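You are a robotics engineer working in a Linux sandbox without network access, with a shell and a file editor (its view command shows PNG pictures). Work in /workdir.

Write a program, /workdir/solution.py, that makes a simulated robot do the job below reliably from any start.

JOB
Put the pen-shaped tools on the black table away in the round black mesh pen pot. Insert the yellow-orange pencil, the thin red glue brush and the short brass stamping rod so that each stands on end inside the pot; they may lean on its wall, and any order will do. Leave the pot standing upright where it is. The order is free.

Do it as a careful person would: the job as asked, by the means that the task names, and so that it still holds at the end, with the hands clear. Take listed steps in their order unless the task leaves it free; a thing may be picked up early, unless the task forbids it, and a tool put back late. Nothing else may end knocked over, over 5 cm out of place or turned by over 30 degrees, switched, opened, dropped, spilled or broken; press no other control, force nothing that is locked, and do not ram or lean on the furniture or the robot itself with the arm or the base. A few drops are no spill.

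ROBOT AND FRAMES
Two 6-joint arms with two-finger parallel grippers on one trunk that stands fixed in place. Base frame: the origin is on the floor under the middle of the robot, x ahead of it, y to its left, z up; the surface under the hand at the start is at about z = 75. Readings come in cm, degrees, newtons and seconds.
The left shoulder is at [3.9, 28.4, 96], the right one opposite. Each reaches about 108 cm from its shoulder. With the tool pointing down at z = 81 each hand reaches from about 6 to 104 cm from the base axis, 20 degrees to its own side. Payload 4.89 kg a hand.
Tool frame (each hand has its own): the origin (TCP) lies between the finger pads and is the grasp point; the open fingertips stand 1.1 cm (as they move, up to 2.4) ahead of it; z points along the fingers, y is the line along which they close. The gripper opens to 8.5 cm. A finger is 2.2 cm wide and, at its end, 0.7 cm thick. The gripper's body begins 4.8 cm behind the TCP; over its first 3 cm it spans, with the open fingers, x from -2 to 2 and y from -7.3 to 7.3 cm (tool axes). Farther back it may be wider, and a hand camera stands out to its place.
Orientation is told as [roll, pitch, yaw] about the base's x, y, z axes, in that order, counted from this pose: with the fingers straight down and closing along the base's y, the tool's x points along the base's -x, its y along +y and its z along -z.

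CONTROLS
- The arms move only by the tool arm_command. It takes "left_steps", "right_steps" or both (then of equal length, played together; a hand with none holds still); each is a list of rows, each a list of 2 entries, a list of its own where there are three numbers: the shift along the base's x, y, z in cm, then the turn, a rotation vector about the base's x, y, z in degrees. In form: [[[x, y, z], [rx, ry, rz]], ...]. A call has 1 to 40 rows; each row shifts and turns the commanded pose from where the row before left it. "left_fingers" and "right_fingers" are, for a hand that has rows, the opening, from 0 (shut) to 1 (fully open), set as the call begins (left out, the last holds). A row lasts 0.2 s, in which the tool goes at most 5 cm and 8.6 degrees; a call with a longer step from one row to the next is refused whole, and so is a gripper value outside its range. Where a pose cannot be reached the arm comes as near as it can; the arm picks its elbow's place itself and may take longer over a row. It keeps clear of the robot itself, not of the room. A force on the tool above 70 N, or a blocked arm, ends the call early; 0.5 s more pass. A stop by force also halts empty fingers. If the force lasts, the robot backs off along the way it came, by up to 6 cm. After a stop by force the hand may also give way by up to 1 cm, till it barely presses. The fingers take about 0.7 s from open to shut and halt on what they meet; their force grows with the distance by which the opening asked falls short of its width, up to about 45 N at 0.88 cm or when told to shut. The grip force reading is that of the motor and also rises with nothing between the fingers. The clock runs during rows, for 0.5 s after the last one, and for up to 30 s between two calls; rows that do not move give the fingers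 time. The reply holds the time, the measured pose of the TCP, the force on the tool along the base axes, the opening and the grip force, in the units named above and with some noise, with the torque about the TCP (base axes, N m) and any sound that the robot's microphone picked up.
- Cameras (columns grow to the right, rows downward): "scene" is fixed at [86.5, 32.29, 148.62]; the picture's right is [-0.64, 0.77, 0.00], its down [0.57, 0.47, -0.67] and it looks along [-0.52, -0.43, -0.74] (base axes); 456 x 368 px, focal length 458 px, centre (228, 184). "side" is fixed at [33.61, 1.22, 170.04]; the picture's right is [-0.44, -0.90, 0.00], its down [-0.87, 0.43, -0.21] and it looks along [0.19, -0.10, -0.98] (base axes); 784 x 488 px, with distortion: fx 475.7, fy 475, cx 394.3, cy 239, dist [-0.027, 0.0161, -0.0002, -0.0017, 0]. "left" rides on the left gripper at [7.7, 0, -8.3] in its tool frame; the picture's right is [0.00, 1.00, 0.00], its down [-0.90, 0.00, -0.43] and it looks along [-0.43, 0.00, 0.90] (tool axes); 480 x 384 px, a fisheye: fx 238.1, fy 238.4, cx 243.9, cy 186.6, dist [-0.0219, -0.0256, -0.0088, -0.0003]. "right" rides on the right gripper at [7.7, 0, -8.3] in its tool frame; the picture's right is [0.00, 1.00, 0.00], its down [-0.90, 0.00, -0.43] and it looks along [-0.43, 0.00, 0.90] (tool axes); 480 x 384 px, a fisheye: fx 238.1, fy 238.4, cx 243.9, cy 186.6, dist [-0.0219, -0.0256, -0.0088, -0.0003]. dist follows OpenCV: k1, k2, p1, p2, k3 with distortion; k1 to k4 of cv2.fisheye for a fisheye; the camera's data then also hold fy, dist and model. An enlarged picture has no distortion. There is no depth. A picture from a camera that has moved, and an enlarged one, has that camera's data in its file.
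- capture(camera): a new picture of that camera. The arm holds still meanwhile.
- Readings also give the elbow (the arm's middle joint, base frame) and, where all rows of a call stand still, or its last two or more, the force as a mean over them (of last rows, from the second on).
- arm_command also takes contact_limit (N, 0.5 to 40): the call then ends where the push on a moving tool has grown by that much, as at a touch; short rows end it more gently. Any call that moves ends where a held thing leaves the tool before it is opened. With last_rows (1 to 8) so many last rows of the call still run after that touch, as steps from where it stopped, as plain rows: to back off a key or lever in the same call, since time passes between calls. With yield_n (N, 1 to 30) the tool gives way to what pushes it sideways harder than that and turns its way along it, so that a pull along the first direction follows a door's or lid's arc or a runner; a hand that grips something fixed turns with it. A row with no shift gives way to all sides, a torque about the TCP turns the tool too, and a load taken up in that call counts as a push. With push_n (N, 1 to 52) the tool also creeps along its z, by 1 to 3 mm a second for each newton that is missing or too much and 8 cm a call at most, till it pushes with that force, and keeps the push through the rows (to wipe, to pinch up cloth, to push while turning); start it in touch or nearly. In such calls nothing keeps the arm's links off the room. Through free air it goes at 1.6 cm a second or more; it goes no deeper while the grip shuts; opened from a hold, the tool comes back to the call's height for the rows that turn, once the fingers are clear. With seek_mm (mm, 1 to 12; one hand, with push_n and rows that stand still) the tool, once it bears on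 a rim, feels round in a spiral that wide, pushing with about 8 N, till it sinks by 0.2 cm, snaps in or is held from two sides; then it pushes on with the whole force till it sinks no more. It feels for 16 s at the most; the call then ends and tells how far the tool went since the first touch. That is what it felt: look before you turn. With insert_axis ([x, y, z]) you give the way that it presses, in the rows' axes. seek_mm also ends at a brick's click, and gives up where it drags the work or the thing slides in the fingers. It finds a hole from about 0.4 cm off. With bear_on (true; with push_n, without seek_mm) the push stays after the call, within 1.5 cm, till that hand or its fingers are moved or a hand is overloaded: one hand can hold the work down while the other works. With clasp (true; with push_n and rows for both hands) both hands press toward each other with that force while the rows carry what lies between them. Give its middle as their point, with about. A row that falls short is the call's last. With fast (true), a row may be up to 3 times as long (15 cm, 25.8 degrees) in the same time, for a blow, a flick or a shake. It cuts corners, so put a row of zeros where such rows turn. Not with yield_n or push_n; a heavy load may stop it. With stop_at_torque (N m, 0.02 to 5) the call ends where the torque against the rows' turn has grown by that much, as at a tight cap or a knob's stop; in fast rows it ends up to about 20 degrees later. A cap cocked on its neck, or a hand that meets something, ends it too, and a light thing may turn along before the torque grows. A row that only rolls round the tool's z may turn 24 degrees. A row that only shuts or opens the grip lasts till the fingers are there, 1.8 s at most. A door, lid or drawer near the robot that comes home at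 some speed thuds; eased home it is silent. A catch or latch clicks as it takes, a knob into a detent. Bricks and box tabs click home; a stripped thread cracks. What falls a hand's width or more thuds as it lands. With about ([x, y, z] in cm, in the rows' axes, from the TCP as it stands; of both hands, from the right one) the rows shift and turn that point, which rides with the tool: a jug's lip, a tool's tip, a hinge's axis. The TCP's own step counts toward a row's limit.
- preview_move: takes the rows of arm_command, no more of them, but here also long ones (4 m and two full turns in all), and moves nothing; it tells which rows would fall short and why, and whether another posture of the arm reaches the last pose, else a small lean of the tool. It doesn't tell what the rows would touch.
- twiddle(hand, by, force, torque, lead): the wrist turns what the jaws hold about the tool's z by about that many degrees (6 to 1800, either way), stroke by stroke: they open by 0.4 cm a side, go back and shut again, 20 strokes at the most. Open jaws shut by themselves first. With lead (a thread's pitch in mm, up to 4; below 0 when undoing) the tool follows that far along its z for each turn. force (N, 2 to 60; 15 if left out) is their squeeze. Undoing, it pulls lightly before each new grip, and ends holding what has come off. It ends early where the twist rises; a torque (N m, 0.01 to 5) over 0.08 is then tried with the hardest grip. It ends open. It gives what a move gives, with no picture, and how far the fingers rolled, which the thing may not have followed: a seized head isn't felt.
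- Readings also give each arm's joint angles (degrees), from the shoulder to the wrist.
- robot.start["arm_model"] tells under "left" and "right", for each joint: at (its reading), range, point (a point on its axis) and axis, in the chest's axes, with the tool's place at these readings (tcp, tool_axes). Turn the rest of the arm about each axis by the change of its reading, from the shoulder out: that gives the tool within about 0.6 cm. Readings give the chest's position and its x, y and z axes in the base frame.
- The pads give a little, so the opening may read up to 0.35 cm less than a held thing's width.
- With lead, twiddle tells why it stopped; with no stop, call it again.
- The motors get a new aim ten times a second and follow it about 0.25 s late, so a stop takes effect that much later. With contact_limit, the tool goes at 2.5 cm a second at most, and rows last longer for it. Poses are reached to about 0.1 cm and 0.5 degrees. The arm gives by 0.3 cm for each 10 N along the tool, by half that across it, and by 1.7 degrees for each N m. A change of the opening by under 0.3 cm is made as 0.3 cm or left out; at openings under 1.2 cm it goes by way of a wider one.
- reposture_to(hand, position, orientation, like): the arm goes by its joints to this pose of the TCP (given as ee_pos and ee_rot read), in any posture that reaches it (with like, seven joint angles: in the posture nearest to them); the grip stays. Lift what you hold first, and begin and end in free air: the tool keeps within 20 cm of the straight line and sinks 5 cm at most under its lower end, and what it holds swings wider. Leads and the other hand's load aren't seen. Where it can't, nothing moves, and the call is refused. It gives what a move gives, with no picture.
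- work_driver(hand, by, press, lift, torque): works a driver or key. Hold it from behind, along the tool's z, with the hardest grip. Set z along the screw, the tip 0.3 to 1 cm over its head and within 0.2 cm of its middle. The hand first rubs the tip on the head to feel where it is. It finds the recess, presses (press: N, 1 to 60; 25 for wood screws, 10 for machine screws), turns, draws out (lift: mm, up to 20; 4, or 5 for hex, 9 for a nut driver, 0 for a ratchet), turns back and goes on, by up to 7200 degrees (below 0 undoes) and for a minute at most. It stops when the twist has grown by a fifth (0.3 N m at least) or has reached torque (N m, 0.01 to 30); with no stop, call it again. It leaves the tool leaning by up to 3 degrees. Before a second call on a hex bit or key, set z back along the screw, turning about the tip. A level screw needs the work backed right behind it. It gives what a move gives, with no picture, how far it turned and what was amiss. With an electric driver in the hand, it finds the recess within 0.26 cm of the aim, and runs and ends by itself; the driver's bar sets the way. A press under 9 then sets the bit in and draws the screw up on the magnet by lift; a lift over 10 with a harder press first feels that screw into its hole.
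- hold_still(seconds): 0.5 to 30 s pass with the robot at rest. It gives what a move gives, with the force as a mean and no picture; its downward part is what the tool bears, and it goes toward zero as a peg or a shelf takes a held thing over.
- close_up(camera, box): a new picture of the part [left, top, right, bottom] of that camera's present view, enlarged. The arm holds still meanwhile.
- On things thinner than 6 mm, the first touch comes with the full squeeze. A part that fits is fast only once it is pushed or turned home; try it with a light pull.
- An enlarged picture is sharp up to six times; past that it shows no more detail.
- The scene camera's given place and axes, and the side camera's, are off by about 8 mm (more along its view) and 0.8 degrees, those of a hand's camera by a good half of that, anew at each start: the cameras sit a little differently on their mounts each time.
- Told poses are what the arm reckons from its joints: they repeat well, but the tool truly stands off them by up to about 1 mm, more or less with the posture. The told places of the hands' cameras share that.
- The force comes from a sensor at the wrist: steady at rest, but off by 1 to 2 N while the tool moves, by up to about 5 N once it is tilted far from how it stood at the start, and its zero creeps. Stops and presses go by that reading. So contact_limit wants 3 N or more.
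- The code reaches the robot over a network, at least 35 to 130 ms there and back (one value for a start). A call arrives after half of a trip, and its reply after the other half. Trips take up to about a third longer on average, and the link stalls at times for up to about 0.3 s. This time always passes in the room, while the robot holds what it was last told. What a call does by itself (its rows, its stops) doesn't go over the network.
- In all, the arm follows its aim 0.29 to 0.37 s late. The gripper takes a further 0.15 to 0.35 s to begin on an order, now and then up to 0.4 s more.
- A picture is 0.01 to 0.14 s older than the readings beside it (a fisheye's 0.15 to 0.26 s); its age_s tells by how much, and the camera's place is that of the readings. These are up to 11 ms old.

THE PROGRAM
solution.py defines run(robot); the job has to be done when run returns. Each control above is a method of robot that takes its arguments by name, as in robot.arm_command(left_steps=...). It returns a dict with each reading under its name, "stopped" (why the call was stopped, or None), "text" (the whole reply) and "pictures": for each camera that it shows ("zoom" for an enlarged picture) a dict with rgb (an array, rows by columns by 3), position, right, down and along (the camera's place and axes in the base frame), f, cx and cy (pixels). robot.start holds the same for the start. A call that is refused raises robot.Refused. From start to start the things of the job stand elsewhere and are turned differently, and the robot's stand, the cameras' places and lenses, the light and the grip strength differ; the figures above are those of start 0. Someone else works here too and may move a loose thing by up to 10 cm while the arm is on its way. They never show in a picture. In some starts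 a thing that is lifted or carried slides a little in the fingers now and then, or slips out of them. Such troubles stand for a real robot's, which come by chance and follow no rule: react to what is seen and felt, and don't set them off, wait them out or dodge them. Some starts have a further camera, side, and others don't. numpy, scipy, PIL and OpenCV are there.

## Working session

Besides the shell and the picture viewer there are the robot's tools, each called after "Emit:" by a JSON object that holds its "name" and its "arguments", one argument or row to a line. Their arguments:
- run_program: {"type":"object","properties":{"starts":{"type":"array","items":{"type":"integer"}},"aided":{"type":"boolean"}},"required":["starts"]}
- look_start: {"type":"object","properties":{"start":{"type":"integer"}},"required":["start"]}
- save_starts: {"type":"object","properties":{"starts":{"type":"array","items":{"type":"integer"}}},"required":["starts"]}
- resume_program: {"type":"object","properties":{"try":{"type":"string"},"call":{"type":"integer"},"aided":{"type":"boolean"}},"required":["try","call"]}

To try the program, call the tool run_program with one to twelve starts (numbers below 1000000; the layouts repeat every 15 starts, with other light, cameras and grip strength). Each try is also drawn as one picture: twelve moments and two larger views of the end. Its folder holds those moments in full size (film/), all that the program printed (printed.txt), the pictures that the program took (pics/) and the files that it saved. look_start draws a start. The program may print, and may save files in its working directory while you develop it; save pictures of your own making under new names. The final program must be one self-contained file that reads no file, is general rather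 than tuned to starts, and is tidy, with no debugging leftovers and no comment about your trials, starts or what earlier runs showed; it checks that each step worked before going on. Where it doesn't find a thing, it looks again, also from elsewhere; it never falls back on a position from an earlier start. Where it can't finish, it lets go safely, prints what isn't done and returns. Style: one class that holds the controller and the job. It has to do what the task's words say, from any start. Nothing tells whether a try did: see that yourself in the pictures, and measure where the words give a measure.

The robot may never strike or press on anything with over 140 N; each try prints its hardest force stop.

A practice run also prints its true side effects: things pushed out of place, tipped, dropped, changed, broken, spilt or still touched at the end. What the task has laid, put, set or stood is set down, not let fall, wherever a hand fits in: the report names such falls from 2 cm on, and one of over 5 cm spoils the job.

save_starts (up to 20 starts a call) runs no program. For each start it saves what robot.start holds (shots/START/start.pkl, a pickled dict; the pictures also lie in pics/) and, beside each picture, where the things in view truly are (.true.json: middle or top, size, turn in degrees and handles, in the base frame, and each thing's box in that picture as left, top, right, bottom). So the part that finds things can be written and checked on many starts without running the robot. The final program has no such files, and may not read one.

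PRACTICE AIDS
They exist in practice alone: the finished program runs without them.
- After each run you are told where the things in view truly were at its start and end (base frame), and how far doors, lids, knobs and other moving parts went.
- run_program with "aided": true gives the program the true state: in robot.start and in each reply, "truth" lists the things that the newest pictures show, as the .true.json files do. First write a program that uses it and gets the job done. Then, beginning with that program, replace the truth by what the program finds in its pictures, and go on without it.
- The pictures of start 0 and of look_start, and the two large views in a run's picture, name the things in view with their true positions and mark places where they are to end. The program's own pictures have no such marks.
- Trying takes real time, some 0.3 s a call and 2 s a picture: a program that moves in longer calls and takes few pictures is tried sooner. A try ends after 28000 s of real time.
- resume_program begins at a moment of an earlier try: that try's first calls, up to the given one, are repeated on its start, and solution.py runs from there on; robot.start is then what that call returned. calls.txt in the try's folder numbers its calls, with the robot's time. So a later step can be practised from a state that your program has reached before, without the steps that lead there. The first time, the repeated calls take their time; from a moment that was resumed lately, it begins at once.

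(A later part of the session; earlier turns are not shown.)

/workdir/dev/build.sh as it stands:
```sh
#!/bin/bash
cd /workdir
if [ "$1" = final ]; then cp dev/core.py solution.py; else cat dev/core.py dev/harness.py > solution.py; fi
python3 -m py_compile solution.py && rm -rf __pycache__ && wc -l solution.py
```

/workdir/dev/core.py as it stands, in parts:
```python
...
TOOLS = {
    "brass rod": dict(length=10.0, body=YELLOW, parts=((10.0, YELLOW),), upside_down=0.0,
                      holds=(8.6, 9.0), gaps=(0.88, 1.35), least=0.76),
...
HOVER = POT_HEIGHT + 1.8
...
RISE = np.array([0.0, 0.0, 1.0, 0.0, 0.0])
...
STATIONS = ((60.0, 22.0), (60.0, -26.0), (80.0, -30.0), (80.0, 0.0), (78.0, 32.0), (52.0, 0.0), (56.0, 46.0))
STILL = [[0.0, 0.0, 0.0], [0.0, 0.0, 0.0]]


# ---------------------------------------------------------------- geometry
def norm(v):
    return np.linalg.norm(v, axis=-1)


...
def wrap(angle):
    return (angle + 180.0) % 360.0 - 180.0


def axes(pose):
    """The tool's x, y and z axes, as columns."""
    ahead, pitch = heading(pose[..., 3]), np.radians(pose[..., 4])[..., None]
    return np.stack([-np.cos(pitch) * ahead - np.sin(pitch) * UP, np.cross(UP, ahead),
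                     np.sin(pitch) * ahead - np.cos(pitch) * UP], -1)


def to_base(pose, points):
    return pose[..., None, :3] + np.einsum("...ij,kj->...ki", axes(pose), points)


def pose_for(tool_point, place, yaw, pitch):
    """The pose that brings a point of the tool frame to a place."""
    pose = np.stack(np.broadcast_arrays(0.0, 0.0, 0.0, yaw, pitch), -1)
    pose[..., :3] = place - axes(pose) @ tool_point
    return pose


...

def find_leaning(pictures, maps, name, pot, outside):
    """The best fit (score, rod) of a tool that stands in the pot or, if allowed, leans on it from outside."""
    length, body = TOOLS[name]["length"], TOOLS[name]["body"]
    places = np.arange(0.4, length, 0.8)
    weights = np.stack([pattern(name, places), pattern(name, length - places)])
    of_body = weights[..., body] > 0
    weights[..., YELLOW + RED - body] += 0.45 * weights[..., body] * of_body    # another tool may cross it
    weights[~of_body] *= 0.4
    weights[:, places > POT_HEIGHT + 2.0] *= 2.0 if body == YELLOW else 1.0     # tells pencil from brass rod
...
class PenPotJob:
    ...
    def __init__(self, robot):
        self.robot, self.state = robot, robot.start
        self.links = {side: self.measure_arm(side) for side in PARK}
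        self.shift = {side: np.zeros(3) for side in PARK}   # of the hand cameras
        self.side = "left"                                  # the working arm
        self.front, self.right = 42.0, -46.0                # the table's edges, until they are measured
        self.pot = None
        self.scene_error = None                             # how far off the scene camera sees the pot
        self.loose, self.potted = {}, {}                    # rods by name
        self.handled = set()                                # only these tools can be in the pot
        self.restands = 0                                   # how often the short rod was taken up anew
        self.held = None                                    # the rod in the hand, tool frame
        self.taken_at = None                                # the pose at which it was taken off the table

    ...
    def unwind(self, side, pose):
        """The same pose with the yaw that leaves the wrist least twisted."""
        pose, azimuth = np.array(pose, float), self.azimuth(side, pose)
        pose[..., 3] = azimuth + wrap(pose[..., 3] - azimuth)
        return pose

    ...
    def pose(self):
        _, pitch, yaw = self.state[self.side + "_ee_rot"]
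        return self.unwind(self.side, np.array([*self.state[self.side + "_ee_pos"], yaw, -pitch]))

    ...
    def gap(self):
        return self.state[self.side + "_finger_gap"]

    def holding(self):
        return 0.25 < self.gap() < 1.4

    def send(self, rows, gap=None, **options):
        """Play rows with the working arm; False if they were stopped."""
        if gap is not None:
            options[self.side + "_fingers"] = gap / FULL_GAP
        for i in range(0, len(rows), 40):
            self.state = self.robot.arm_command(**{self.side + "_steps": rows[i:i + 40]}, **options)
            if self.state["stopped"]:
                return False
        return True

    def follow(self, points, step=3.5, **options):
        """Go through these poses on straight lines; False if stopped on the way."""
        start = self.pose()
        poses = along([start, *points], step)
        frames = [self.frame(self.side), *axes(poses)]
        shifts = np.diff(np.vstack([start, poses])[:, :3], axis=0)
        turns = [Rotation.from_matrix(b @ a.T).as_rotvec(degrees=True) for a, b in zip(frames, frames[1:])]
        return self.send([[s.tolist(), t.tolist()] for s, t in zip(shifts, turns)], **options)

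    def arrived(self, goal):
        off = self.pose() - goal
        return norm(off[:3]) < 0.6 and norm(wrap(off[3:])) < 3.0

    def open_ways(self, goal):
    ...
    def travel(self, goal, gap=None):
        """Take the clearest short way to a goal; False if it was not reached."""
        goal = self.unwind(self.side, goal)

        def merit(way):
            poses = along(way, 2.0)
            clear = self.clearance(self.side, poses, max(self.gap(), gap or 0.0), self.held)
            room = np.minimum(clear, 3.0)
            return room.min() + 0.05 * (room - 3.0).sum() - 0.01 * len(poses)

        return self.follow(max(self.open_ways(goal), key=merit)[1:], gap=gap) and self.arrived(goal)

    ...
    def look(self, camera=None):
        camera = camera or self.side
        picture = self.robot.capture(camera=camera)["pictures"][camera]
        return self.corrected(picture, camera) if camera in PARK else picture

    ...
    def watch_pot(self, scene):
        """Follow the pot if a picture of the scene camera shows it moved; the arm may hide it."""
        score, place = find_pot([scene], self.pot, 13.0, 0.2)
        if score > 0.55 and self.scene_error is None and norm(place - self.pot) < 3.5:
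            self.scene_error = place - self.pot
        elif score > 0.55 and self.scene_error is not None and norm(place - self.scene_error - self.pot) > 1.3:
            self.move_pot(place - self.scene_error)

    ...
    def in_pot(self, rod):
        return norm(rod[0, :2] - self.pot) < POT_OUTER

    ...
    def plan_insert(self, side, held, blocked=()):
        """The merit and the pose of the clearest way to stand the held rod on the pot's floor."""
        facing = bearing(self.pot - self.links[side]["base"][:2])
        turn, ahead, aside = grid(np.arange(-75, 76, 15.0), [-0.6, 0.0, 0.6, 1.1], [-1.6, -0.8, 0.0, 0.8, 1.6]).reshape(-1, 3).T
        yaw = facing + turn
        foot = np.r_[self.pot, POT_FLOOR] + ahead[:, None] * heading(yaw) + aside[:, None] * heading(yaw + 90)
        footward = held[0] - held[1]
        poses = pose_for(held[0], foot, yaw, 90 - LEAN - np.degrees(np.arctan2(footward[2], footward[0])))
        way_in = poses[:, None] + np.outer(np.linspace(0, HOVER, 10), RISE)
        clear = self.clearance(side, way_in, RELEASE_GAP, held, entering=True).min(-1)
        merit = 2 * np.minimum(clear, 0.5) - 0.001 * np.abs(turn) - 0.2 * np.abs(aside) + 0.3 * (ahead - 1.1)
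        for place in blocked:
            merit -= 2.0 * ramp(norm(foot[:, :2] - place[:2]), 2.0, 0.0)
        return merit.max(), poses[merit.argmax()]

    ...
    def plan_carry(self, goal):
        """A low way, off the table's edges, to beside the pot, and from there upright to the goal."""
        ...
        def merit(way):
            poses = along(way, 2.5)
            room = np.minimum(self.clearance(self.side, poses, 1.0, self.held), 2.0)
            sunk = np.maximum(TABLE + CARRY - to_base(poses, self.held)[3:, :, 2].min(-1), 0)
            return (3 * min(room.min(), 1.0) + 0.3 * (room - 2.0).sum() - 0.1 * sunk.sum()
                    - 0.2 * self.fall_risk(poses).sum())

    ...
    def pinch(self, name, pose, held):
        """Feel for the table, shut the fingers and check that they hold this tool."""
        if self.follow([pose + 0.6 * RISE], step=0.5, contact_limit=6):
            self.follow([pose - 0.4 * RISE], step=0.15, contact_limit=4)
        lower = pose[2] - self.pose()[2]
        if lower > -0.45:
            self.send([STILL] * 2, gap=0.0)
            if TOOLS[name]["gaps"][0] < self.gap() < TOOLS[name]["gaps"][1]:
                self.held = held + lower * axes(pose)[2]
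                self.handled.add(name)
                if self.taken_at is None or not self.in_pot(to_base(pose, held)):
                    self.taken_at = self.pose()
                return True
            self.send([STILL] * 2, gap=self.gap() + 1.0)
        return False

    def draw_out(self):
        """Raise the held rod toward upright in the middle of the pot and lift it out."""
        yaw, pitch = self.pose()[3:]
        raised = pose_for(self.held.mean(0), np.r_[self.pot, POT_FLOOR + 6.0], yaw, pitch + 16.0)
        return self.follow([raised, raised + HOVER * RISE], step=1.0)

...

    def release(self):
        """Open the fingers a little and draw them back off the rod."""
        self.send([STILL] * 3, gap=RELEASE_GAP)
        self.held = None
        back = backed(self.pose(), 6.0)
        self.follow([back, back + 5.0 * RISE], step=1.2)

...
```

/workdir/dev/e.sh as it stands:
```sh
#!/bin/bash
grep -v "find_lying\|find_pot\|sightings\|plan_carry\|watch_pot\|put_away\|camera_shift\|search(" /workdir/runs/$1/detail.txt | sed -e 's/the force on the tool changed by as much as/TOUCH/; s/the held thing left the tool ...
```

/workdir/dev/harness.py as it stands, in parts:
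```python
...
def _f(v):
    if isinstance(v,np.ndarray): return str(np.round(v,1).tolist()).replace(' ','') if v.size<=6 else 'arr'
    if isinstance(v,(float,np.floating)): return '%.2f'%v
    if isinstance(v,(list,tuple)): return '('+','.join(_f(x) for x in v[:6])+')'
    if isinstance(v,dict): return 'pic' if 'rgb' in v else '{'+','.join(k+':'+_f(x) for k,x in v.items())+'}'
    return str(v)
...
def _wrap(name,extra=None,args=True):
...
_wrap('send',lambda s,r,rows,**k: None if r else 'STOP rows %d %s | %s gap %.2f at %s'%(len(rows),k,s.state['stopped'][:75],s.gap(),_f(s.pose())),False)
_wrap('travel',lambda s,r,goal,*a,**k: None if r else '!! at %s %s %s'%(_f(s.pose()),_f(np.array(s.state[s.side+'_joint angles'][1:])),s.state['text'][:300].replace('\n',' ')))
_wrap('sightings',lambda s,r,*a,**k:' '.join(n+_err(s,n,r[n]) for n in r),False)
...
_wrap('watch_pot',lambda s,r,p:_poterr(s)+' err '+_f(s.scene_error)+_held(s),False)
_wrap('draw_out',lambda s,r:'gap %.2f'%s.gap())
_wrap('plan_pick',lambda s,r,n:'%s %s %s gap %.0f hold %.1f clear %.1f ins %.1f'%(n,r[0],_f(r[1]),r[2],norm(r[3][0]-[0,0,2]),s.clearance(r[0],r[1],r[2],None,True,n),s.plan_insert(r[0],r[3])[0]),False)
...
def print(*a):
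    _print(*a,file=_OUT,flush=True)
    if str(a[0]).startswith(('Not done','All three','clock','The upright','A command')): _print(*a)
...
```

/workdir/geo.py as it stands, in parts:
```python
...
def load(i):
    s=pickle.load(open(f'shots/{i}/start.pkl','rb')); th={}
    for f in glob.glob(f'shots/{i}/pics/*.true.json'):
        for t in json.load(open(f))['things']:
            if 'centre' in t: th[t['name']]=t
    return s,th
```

Emit:
{"name": "run_program", "arguments": {
  "starts": [3,10,11,5],
  "aided": true
}}

```text
start 3: the program ran to its end; ended at 120 s after 55 calls; force stops 0; side effects: none; picture: runs/014_start3/film.png
truly, at the start (base frame, cm): brass flower stamp middle [75.3, 6.0, 75.5], turned 156.0 degrees; pen pot top [78.7, -7.9, 75.4], turned 136.0 degrees; glue brush middle [65.9, -15.8, 75.5], turned 118.0 degrees; pencil middle [84.9, -28.9, 75.4], turned -58.0 degrees; pen pot middle [78.7, -7.9, 79.9], turned 136.0 degrees; metal bowl middle [102.0, -31.8, 77.1], turned -90.0 degrees
truly, at the end (base frame, cm): brass flower stamp middle [80.4, -7.8, 80.3], turned 18.0 degrees; pen pot top [78.6, -8.1, 75.4], turned 137.0 degrees; glue brush middle [65.9, -15.8, 75.5], turned 118.0 degrees; pencil middle [84.9, -28.9, 75.4], turned -58.0 degrees
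clock ['[80.4, -7.8, 80.3] LEAN 16', '[84.9, -28.9, 75.4] LEAN 89', '[65.9, -15.8, 75.5] LEAN 88'] 119.8 pictures 17

start 10: the program ran to its end; ended at 249 s after 123 calls; force stops 0; side effects: pen pot was pushed out of place; picture: runs/014_start10/film.png
truly, at the start (base frame, cm): brass flower stamp middle [69.5, 32.6, 75.5], turned -113.0 degrees; pen pot top [83.6, 19.8, 75.4], turned 13.0 degrees; glue brush middle [79.0, -31.2, 75.5], turned -44.0 degrees; pencil middle [80.6, 0.6, 75.4], turned -87.0 degrees; pen pot middle [83.6, 19.8, 79.9], turned 13.0 degrees; metal bowl middle [97.0, -21.8, 77.1], turned -90.0 degrees
truly, at the end (base frame, cm): brass flower stamp middle [78.1, 15.7, 80.4], turned -20.0 degrees; pen pot top [76.0, 16.2, 75.4], turned -8.0 degrees; glue brush middle [79.0, -31.2, 75.5], turned -44.0 degrees; pencil middle [80.6, 0.6, 75.4], turned -87.0 degrees
clock ['[78.1, 15.7, 80.4] LEAN 11', '[80.6, 0.6, 75.4] LEAN 89', '[79.0, -31.2, 75.5] LEAN 88'] 249.4 pictures 40

start 11: the program ran to its end; ended at 321 s after 154 calls; force stops 0; side effects: none; picture: runs/014_start11/film.png
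truly, at the start (base frame, cm): brass flower stamp middle [71.3, 6.3, 75.5], turned -53.0 degrees; pen pot top [85.1, -15.8, 75.4], turned -3.0 degrees; glue brush middle [58.7, -44.9, 75.5], turned -123.0 degrees; pencil middle [63.3, -6.4, 75.4], turned 98.0 degrees; pen pot middle [85.1, -15.8, 79.9], turned -3.0 degrees
truly, at the end (base frame, cm): brass flower stamp middle [82.4, -14.5, 80.4], turned -159.0 degrees; pen pot top [80.4, -15.2, 75.4], turned -7.0 degrees; glue brush middle [58.7, -44.9, 75.5], turned -123.0 degrees; pencil middle [63.3, -6.4, 75.4], turned 98.0 degrees
clock ['[82.4, -14.5, 80.4] LEAN 6', '[63.3, -6.4, 75.4] LEAN 89', '[58.7, -44.9, 75.5] LEAN 88'] 321.0 pictures 50

start 5: the program ran to its end; ended at 125 s after 57 calls; force stops 0; side effects: pen pot was pushed out of place; picture: runs/014_start5/film.png
truly, at the start (base frame, cm): brass flower stamp middle [72.7, 34.5, 75.5], turned -132.0 degrees; pen pot top [75.8, 6.5, 75.4], turned 174.0 degrees; glue brush middle [84.2, -31.1, 75.5], turned -7.0 degrees; pencil middle [80.3, -8.2, 75.4], turned 26.0 degrees; pen pot middle [75.8, 6.5, 79.9], turned 174.0 degrees; clear ruler middle [100.0, 31.2, 75.2], turned 151.0 degrees; leather card holder middle [100.6, 21.7, 75.1], turned -69.0 degrees; lining cloth middle [100.2, 44.4, 75.6], its own corners [[84.0, 62.6, 75.0], [81.1, 47.0, 75.0], [107.2, 26.2, 75.1], [116.8, 46.5, 75.6]], 100% lying open; double-sided tape roll middle [94.1, 55.6, 75.8], turned -90.0 degrees; metal bowl middle [102.0, -26.8, 77.1], turned -90.0 degrees; tape backing scrap middle [98.8, -0.1, 75.0], its own corners [[97.2, 0.0, 75.0], [97.3, -0.8, 75.0], [100.2, -0.3, 75.0], [100.0, 0.4, 75.0]], 100% lying open
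truly, at the end (base frame, cm): brass flower stamp middle [71.4, 2.4, 80.3], turned -149.0 degrees; pen pot top [69.7, 1.5, 75.4], turned 147.0 degrees; glue brush middle [84.2, -31.1, 75.5], turned -7.0 degrees; pencil middle [80.3, -8.2, 75.4], turned 26.0 degrees
clock ['[71.4, 2.4, 80.3] LEAN 16', '[80.3, -8.2, 75.4] LEAN 89', '[84.2, -31.1, 75.5] LEAN 88'] 124.7 pictures 17
```

```bash
cd /workdir; for s in 5 10 11; do echo == $s; grep -v "find_lying\|find_pot\|sightings\|put_away\|camera_shift\|search(" runs/014_start$s/detail.txt | sed -e 's/the force on the tool changed by as much as/TOUCH/; s/the held thing left the tool.*gap/DROP gap/; s/\[[0-9.]*s #/[#/; s/plan_pick -> //; s/send -> *STOP rows [0-9]* {[^}]*} | stopped in//; s/brass rod/stamp/g; s/find_leaning/fit/' | awk '/FORCED/{f=1} f' | head -14 | cut -c1-330; done; python3 - <<'E'
import pickle
for s in (5,10,11):
    L=pickle.load(open('/workdir/runs/014_start%d/log.pkl'%s,'rb')); last=None
    for i,e in enumerate(L):
        c=e['truth'].get('pen pot',{}).get('centre')
        if c and c!=last: print(s,i,e['clock'],e['stack'][1:4],c); last=c
E
```

```text
== 5
FORCED DROP yaw 140
  61.7 watch_pot ->  pot [-0.2,-0.1] err [-1.8,-0.2] gap 0.00 off(tool) [-0.4,-0.4,-1.8] z [86.7, 96.8] vs [85.8,94.2] [#9]
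  67.9 insert() -> False yaw -27 gap 0.00 foot [1.0,-0.5,11.8] [#9]
        fit stamp 0.94 [[77.0,5.1,75.4],[73.3,8.3,84.1]] true [75.1, 6.8, 79.9] LEAN 29
  73.5 inspect_pot(stamp) -> True pot [0.0,-0.0] potted stamp[0.0,-0.1,-0.2]lean29 [#11]
  73.5  stamp right [74.9,6.9,84.5,139.2,24.4] gap 2 hold 8.1 clear 0.2 ins 0.9 [#11]
  92.4 pinch ->  True gap 0.95 F 26 dz -0.43 [#11]
  92.4 watch_pot ->  pot [0.0,-0.0] err [-1.8,-0.2] gap 0.95 off(tool) [-0.2,-0.0,-0.1] z [75.3, 84.5] vs [75.4,84.1] [#12]
  94.8 draw_out() -> True gap 0.95 [#12]
  94.8 plan_carry ->  ([76.3,5.8,89.4,139.1,40.2],[66.4,-0.5,92.7,86.9,42.6],[76.3,6.8,96.1,34.8,45.0],[76.3,6.8,96.1,34.8,45.0]) clear -2.8 rows 17 [#12]
  99.4 watch_pot ->  pot [-0.3,-0.2] err [-1.8,-0.2] gap 0.95 off(tool) [-0.1,0.0,-0.1] z [87.2, 97.2] vs [87.1,97.0] [#13]
 111.0  row 17 (right hand): TOUCH gap 0.95 at [69.9,1.5,84.4,34.1,45.4] [#13]
 111.0 insert() -> True yaw 34 gap 0.95 foot [1.0,0.7,-0.1] [#13]
        fit stamp 0.98 [[70.4,1.7,75.4],[72.4,3.0,85.1]] true [71.4, 2.4, 80.3] LEAN 16
== 10
FORCED DROP yaw 156
  51.9 travel([83.2,20.2,96.1,156.7,21.0]) -> False !! at [82.1,20.5,96.1,150.3,21.8] [70.9,0.0,1.1,51.7,98.0,160.2] clock: 51.9 left_ee_pos: [82.13, 20.46, 96.08] left_ee_rot: [-0.3, -21.8, 150.3] left_wrist_force: [-0.2, 0.0, -1.1] left_moment: [-0.03, 0.01, -0.03] left_finger_gap: 0.97 left_gripper_force: 44.8 left_joint angl
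  61.5 watch_pot ->  pot [0.0,0.2] err [0.5,0.9] gap 0.00 off(tool) [-2.4,-0.2,-7.8] z [86.9, 96.9] vs [79.5,87.9] [#9]
  62.5 travel([84.1,19.9,96.5,-15.8,45.0]) -> False !! at [84.2,19.8,89.3,156.6,20.6] [75.7,0.0,1.2,57.0,95.5,165.5] clock: 62.5 left_ee_pos: [84.25, 19.81, 89.34] left_ee_rot: [-0.1, -20.6, 156.6] left_wrist_force: [-0.4, -0.3, -0.7] left_moment: [0.03, -0.01, -0.06] left_finger_gap: 0.0 left_gripper_force: 36.4 left_joint angl
  62.5 insert() -> False yaw 157 gap 0.00 foot [3.6,-1.5,5.0] [#9]
        fit stamp 0.98 [[86.7,19.0,75.4],[80.7,20.9,83.1]] true [83.6, 19.8, 79.4] LEAN 40
  72.2 inspect_pot(stamp) -> True pot [-0.0,0.2] potted stamp[0.1,0.2,-0.1]lean39 [#11]
  72.2  stamp left [82.3,20.1,84.2,149.1,14.7] gap 2 hold 8.5 clear 0.0 ins 0.3 [#11]
  86.9 pinch ->  True gap 0.97 F 44 dz -0.38 [#11]
  86.9 watch_pot ->  pot [0.4,0.7] err [0.5,0.9] gap 0.97 off(tool) [-0.1,0.0,-0.2] z [75.3, 83.6] vs [75.5,83.2] [#12]
  88.5  row 4 (left hand): DROP gap 0.00 at [83.1,20.0,85.4,149.3,25.6] [#12]
  88.5 draw_out() -> False gap 0.00 [#12]
  88.5 insert() -> False yaw 149 gap 0.00 foot [1.9,-1.4,0.9] [#12]
        fit stamp 0.96 [[84.7,19.3,75.4],[80.4,21.1,84.2]] true [82.5, 20.0, 80.0] LEAN 28
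== 11
FORCED DROP yaw -127
 103.7 travel([84.8,-16.3,96.1,-127.9,21.0]) -> False !! at [83.3,-16.7,96.1,-118.5,22.3] [69.7,0.0,5.0,59.2,106.3,134.2] clock: 103.7 left_ee_pos: [41.99, 42.08, 103.94] left_ee_rot: [0.0, -0.2, -0.4] left_wrist_force: [1.3, 0.5, -1.2] left_moment: [-0.05, 0.2, 0.01] left_finger_gap: 8.53 left_gripper_force: 0.2 left_joint angl
 113.4 watch_pot ->  pot [0.0,-0.1] err [-0.2,-0.2] gap 0.00 off(tool) [-2.7,1.3,-9.4] z [86.9, 96.9] vs [77.9,86.3] [#19]
 114.5 travel([85.6,-15.7,96.5,18.3,45.0]) -> False !! at [85.0,-15.7,87.9,-128.1,20.7] [75.7,0.0,4.3,63.9,103.2,142.9] clock: 114.5 left_ee_pos: [42.0, 42.08, 103.93] left_ee_rot: [0.0, -0.2, -0.4] left_wrist_force: [0.5, -0.1, -0.8] left_moment: [0.03, 0.09, 0.0] left_finger_gap: 8.53 left_gripper_force: 0.1 left_joint angles:
 114.5 insert() -> False yaw -128 gap 0.00 foot [1.9,2.8,3.6] [#19]
        fit stamp 0.95 [[87.0,-13.4,75.4],[83.4,-18.5,83.2]] true [85.1, -15.9, 79.5] LEAN 41
 124.0 inspect_pot(stamp) -> True pot [0.0,-0.1] potted stamp[0.1,-0.1,-0.2]lean39 [#21]
 124.0  stamp right [84.5,-17.0,84.2,-125.4,15.0] gap 2 hold 8.5 clear 0.2 ins 0.1 [#21]
 139.1 pinch ->  True gap 0.97 F 24 dz -0.41 [#21]
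 139.1 watch_pot ->  pot [0.0,-0.1] err [-0.2,-0.2] gap 0.97 off(tool) [-0.1,-0.1,-0.2] z [75.4, 83.6] vs [75.4,83.2] [#22]
 140.3 draw_out() -> True gap 0.97 [#22]
 140.3 plan_carry ->  ([84.7,-16.4,86.9,-125.4,23.8],[78.0,-14.4,86.9,-125.4,23.8],[76.5,-10.9,96.5,18.3,45.0],[85.3,-15.8,96.5,18.3,45.0]) clear -3.9 rows 31 [#22]
 142.2  row 5 (right hand): DROP gap 0.00 at [78.0,-14.4,87.1,-122.4,24.4] [#22]
 142.2 insert() -> False yaw -122 gap 0.00 foot [-5.5,4.1,2.7] [#22]
5 2 10.1 ['survey', 'g', 'work'] [75.8, 6.5, 79.9]
5 13 99.4 ['g', 'put_away', '_pa'] [69.7, 1.4, 79.9]
5 14 118.4 ['inspect_pot', 'g', 'put_away'] [69.7, 1.5, 79.9]
10 2 9.3 ['survey', 'g', 'work'] [83.6, 19.8, 79.9]
10 12 86.9 ['_pa', 'g', 'work'] [83.2, 19.3, 79.9]
10 13 95.8 ['inspect_pot', 'g', 'search'] [83.0, 19.4, 79.9]
10 16 122.0 ['g', 'put_away', '_pa'] [76.9, 18.1, 79.9]
10 29 189.5 ['put_away', '_pa', 'g'] [75.7, 16.6, 79.9]
10 30 195.5 ['_pa', 'g', 'work'] [75.7, 16.5, 79.9]
10 31 205.9 ['inspect_pot', 'g', 'search'] [76.0, 16.2, 79.9]
11 3 16.2 ['survey', 'g', 'work'] [85.1, -15.8, 79.9]
11 23 149.8 ['inspect_pot', 'g', 'search'] [80.4, -15.2, 79.9]
11 30 197.2 ['_pa', 'g', 'work'] [80.4, -15.3, 79.9]
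11 47 314.7 ['inspect_pot', 'g', 'put_away'] [80.4, -15.2, 79.9]
```

```bash
cd /workdir; python3 - <<'E'
s=open('dev/core.py').read()
def rep(a,b,n=1):
    global s
    assert s.count(a)==n,(a,s.count(a))
    s=s.replace(a,b)
rep('''        """Go through these poses on straight lines; False if stopped on the way."""''','''        """Go through these poses on straight lines; False if the last one was not reached."""''')
rep('''        return self.send([[s.tolist(), t.tolist()] for s, t in zip(shifts, turns)], **options)

    def arrived(self, goal):
        off = self.pose() - goal
        return norm(off[:3]) < 0.6 and norm(wrap(off[3:])) < 3.0
''','''        rows = [[s.tolist(), t.tolist()] for s, t in zip(shifts, turns)]
        for first in range(0, len(rows), MOST_ROWS):
            last = min(first + MOST_ROWS, len(rows))
            slack = 1.0 if last == len(rows) else 2.0
            if not (self.send(rows[first:last], **options) and self.near(poses[last - 1], 0.6 * slack, 3.0 * slack)):
                return False
        return True

    def near(self, pose, distance, angle):
        off = self.pose() - pose
        return norm(off[:3]) < distance and norm(wrap(off[3:])) < angle
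''')
rep('''        for i in range(0, len(rows), 40):
            self.state = self.robot.arm_command(**{self.side + "_steps": rows[i:i + 40]}, **options)
            if self.state["stopped"]:
                return False
        return True
''','''        self.state = self.robot.arm_command(**{self.side + "_steps": rows}, **options)
        return not self.state["stopped"]
''')
rep('''[1:], gap=gap) and self.arrived(goal)''','''[1:], gap=gap)''')
rep('''STILL = [[0.0, 0.0, 0.0], [0.0, 0.0, 0.0]]
''','''STILL = [[0.0, 0.0, 0.0], [0.0, 0.0, 0.0]]
MOST_ROWS = 40                  # in one command
''')
i=s.index('    def draw_out(self):'); j=s.index('    def release(self):')
s=s[:i]+'''    def touch_down(self, final):
        self.follow([final - 0.8 * RISE], step=0.12, contact_limit=3.5)

    def stand_up(self, final):
        """Turn a rod that was pinched in the pot upright about its middle, and set it down again."""
        ends = np.array([self.pose(), final + 1.2 * RISE])
        middles, turns = np.linspace(*to_base(ends, self.held).mean(1), 13), np.linspace(*ends[:, 3:], 13)
        middles[1:-1, 2] += 0.4
        if self.follow(pose_for(self.held.mean(0), middles, *turns.T)[1:], step=1.0):
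            self.touch_down(final)

    def insert(self):
        """Carry the held rod to the pot and lower it to the floor; False if it does not stand there."""
        final = self.plan_insert(self.side, self.held)[1]
        if self.in_pot(to_base(self.pose(), self.held)):
            self.stand_up(final)
            return self.holding()
        if not (self.follow(self.plan_carry(final + HOVER * RISE), step=2.5) and self.holding()):
            return False
        self.watch_pot(self.look("scene"))
        blocked = []
        for _ in range(4):
            final = self.plan_insert(self.side, self.held, blocked)[1]
            if not (self.travel(final + HOVER * RISE) and self.holding()):
                return False
            if self.follow([final + 1.5 * RISE], step=0.5, contact_limit=4):
                self.touch_down(final)
            if not self.holding() or self.pose()[2] < final[2] + 1.8:
                return self.holding()
            blocked.append(to_base(final, self.held)[0])
            self.follow([final + HOVER * RISE], step=1.5)
        return False

'''+s[j:]
rep('''        return merit.max(), poses[merit.argmax()]''','''        return merit.max(), self.unwind(side, poses[merit.argmax()])''')
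rep('''                self.held = held + lower * axes(pose)[2]
                self.handled.add(name)
                if self.taken_at is None or not self.in_pot(to_base(pose, held)):
                    self.taken_at = self.pose()
''','''                self.held, self.taken_at = held + lower * axes(pose)[2], self.pose()
                self.handled.add(name)
''')
rep("# the pose at which it was taken off the table","# the pose at which it was pinched")
open('dev/core.py','w').write(s)
h=open('dev/harness.py').read()
i=h.index("_wrap('travel'"); j=h.index("\n",i)
h=h[:i]+"""_wrap('follow',lambda s,r,pts,**k: None if r or s.state['stopped'] else '!! goal %s at %s %s'%(_f(pts[-1]),_f(s.pose()),[l for l in s.state['text'].split('\\n') if not l.startswith(('left_','right_','chest','clock'))]),False)"""+h[j:]
h=h.replace("_wrap('draw_out',lambda s,r:'gap %.2f'%s.gap())","_wrap('stand_up',lambda s,r,f:'gap %.2f at %s'%(s.gap(),_f(s.pose())))")
open('dev/harness.py','w').write(h)
E
dev/build.sh
```

```text
1002 solution.py
```

Emit:
{"name": "run_program", "arguments": {
  "starts": [5,10,11,12],
  "aided": true
}}

```text
start 5: the program ran to its end; ended at 81 s after 42 calls; force stops 0; side effects: none; picture: runs/015_start5/film.png
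truly, at the start (base frame, cm): brass flower stamp middle [72.7, 34.5, 75.5], turned -132.0 degrees; pen pot top [75.8, 6.5, 75.4], turned 174.0 degrees; glue brush middle [84.2, -31.1, 75.5], turned -7.0 degrees; pencil middle [80.3, -8.2, 75.4], turned 26.0 degrees; pen pot middle [75.8, 6.5, 79.9], turned 174.0 degrees; clear ruler middle [100.0, 31.2, 75.2], turned 151.0 degrees; leather card holder middle [100.6, 21.7, 75.1], turned -69.0 degrees; lining cloth middle [100.2, 44.4, 75.6], its own corners [[84.0, 62.6, 75.0], [81.1, 47.0, 75.0], [107.2, 26.2, 75.1], [116.8, 46.5, 75.6]], 100% lying open; double-sided tape roll middle [94.1, 55.6, 75.8], turned -90.0 degrees; metal bowl middle [102.0, -26.8, 77.1], turned -90.0 degrees; tape backing scrap middle [98.8, -0.1, 75.0], its own corners [[97.2, 0.0, 75.0], [97.3, -0.8, 75.0], [100.2, -0.3, 75.0], [100.0, 0.4, 75.0]], 100% lying open
truly, at the end (base frame, cm): brass flower stamp middle [75.1, 5.6, 80.1], turned 55.0 degrees; pen pot top [75.7, 6.4, 75.4], turned 174.0 degrees; glue brush middle [84.2, -31.1, 75.5], turned -7.0 degrees; pencil middle [80.3, -8.2, 75.4], turned 26.0 degrees
clock ['[75.1, 5.6, 80.1] LEAN 26', '[80.3, -8.2, 75.4] LEAN 89', '[84.2, -31.1, 75.5] LEAN 88'] 81.2 pictures 15

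start 10: the program ran to its end; ended at 127 s after 63 calls; force stops 0; side effects: none; picture: runs/015_start10/film.png
truly, at the start (base frame, cm): brass flower stamp middle [69.5, 32.6, 75.5], turned -113.0 degrees; pen pot top [83.6, 19.8, 75.4], turned 13.0 degrees; glue brush middle [79.0, -31.2, 75.5], turned -44.0 degrees; pencil middle [80.6, 0.6, 75.4], turned -87.0 degrees; pen pot middle [83.6, 19.8, 79.9], turned 13.0 degrees; metal bowl middle [97.0, -21.8, 77.1], turned -90.0 degrees
truly, at the end (base frame, cm): brass flower stamp middle [85.2, 19.0, 80.3], turned 170.0 degrees; pen pot top [83.3, 19.3, 75.4], turned 14.0 degrees; glue brush middle [79.0, -31.2, 75.5], turned -44.0 degrees; pencil middle [80.6, 0.6, 75.4], turned -87.0 degrees
clock ['[85.2, 19.0, 80.3] LEAN 16', '[80.6, 0.6, 75.4] LEAN 89', '[79.0, -31.2, 75.5] LEAN 88'] 127.2 pictures 21

start 11: the program ran to its end; ended at 165 s after 83 calls; force stops 0; side effects: none; picture: runs/015_start11/film.png
truly, at the start (base frame, cm): brass flower stamp middle [71.3, 6.3, 75.5], turned -53.0 degrees; pen pot top [85.1, -15.8, 75.4], turned -3.0 degrees; glue brush middle [58.7, -44.9, 75.5], turned -123.0 degrees; pencil middle [63.3, -6.4, 75.4], turned 98.0 degrees; pen pot middle [85.1, -15.8, 79.9], turned -3.0 degrees
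truly, at the end (base frame, cm): brass flower stamp middle [86.1, -15.1, 80.2], turned -156.0 degrees; pen pot top [84.9, -15.6, 75.4], turned -4.0 degrees; glue brush middle [58.7, -44.9, 75.5], turned -123.0 degrees; pencil middle [63.3, -6.4, 75.4], turned 98.0 degrees
clock ['[86.1, -15.1, 80.2] LEAN 19', '[63.3, -6.4, 75.4] LEAN 89', '[58.7, -44.9, 75.5] LEAN 88'] 164.6 pictures 28

start 12: the program ran to its end; ended at 96 s after 52 calls; force stops 0; side effects: none; picture: runs/015_start12/film.png
truly, at the start (base frame, cm): brass flower stamp middle [66.4, 29.1, 75.5], turned 103.0 degrees; pen pot top [79.2, 15.9, 75.4], turned 49.0 degrees; glue brush middle [58.3, -25.3, 75.5], turned -46.0 degrees; pencil middle [66.2, -7.8, 75.4], turned 81.0 degrees; metal bowl middle [92.0, -26.8, 77.1], turned -90.0 degrees; pen pot middle [79.2, 15.9, 79.9], turned 49.0 degrees; mallet middle [88.1, -9.6, 75.7], turned -177.0 degrees; clear ruler middle [90.0, 31.2, 75.2], turned 151.0 degrees; lining cloth middle [90.2, 44.4, 75.6], its own corners [[74.0, 62.6, 75.0], [71.1, 47.0, 75.0], [97.2, 26.2, 75.1], [106.8, 46.5, 75.6]], 100% lying open; double-sided tape roll middle [84.1, 55.6, 75.8], turned -90.0 degrees; tape backing scrap middle [98.6, -19.9, 75.0], its own corners [[97.7, -18.8, 75.0], [98.8, -21.1, 75.0], [99.3, -20.8, 75.0], [98.3, -18.7, 75.0]], 100% lying open; leather card holder middle [90.6, 21.7, 75.1], turned -69.0 degrees; tape backing scrap middle [88.8, -0.1, 75.0], its own corners [[87.2, 0.0, 75.0], [87.3, -0.8, 75.0], [90.2, -0.3, 75.0], [90.0, 0.4, 75.0]], 100% lying open
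truly, at the end (base frame, cm): brass flower stamp middle [79.4, 15.1, 80.0], turned 112.0 degrees; pen pot top [79.2, 15.8, 75.4], turned 49.0 degrees; glue brush middle [58.3, -25.3, 75.5], turned -46.0 degrees; pencil middle [66.2, -7.8, 75.4], turned 81.0 degrees
clock ['[79.4, 15.1, 80.0] LEAN 28', '[66.2, -7.8, 75.4] LEAN 89', '[58.3, -25.3, 75.5] LEAN 88'] 96.1 pictures 18
```

```bash
cd /workdir; for s in 5 10 11 12; do echo == $s; dev/e.sh 015_start$s 420 | awk '/FORCED/{f=1} f' | grep -v "inspect_pot\|^clock" | head -16; done; grep -h '!!' runs/015*/detail.txt | wc -l
```

```text
== 5
FORCED DROP yaw -124
  71.1 insert() -> False yaw -27 gap 0.00 foot [0.9,-0.5,11.6] [#11]
        fit stamp 0.97 [[76.4,6.8,75.4],[73.9,3.5,84.5]] true [75.1, 5.6, 80.1] LEAN 26
== 10
FORCED DROP yaw -128
  75.1  row 24 (left hand): DROP gap 0.00 at [83.3,19.5,85.1,-128.0,21.4] [#14]
  85.2 insert() -> False yaw -16 gap 0.00 foot [1.0,-0.3,11.6] [#14]
        fit stamp 0.97 [[84.1,20.8,75.4],[81.1,17.0,84.1]] true [82.7, 19.1, 79.9] LEAN 29
  91.3  stamp left [82.5,18.7,84.5,-128.9,24.8] gap 2 hold 8.1 clear 0.1 ins 0.7 [#16]
 105.0 pinch ->  True gap 1.00 F 45 dz -0.37 [#16]
 114.1  row 13 (left hand): TOUCH  gap 1.00 at [83.9,19.4,84.5,-16.0,45.2] [#17]
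 114.1 stand_up([83.9,19.4,84.5,-16.2,45.0]) -> None gap 1.00 at [83.9,19.4,84.5,-16.0,45.2] [#17]
 114.1 insert() -> True yaw -16 gap 1.00 foot [1.1,-0.3,0.0] [#17]
        fit stamp 0.98 [[84.1,19.4,75.4],[86.5,18.9,85.1]] true [85.2, 19.0, 80.3] LEAN 16
== 11
FORCED DROP yaw 140
 123.3 insert() -> False yaw 19 gap 0.00 foot [1.1,0.4,11.6] [#21]
        fit stamp 0.97 [[86.3,-15.9,75.4],[82.5,-13.3,84.3]] true [84.6, -15.4, 79.9] LEAN 28
 129.3  stamp right [83.9,-14.6,84.8,131.1,14.4] gap 2 hold 8.1 clear -0.1 ins 0.3 [#23]
 143.1 pinch ->  True gap 0.99 F 24 dz -0.42 [#23]
 151.9  row 11 (right hand): TOUCH gap 0.99 at [85.3,-15.6,85.1,18.3,33.2] [#24]
 151.9 stand_up([85.3,-15.6,84.8,18.4,33.0]) -> None gap 0.99 at [85.3,-15.6,85.1,18.3,33.2] [#24]
 151.9 insert() -> True yaw 18 gap 0.99 foot [0.6,0.3,0.3] [#24]
        fit stamp 0.98 [[84.9,-15.8,75.4],[87.7,-14.6,84.9]] true [86.1, -15.1, 80.2] LEAN 19
== 12
FORCED DROP yaw -68
  86.0 insert() -> False yaw -20 gap 0.00 foot [1.1,-0.4,11.6] [#14]
        fit stamp 0.98 [[78.6,16.8,75.4],[80.3,12.9,84.4]] true [79.4, 15.1, 80.0] LEAN 28
0
```

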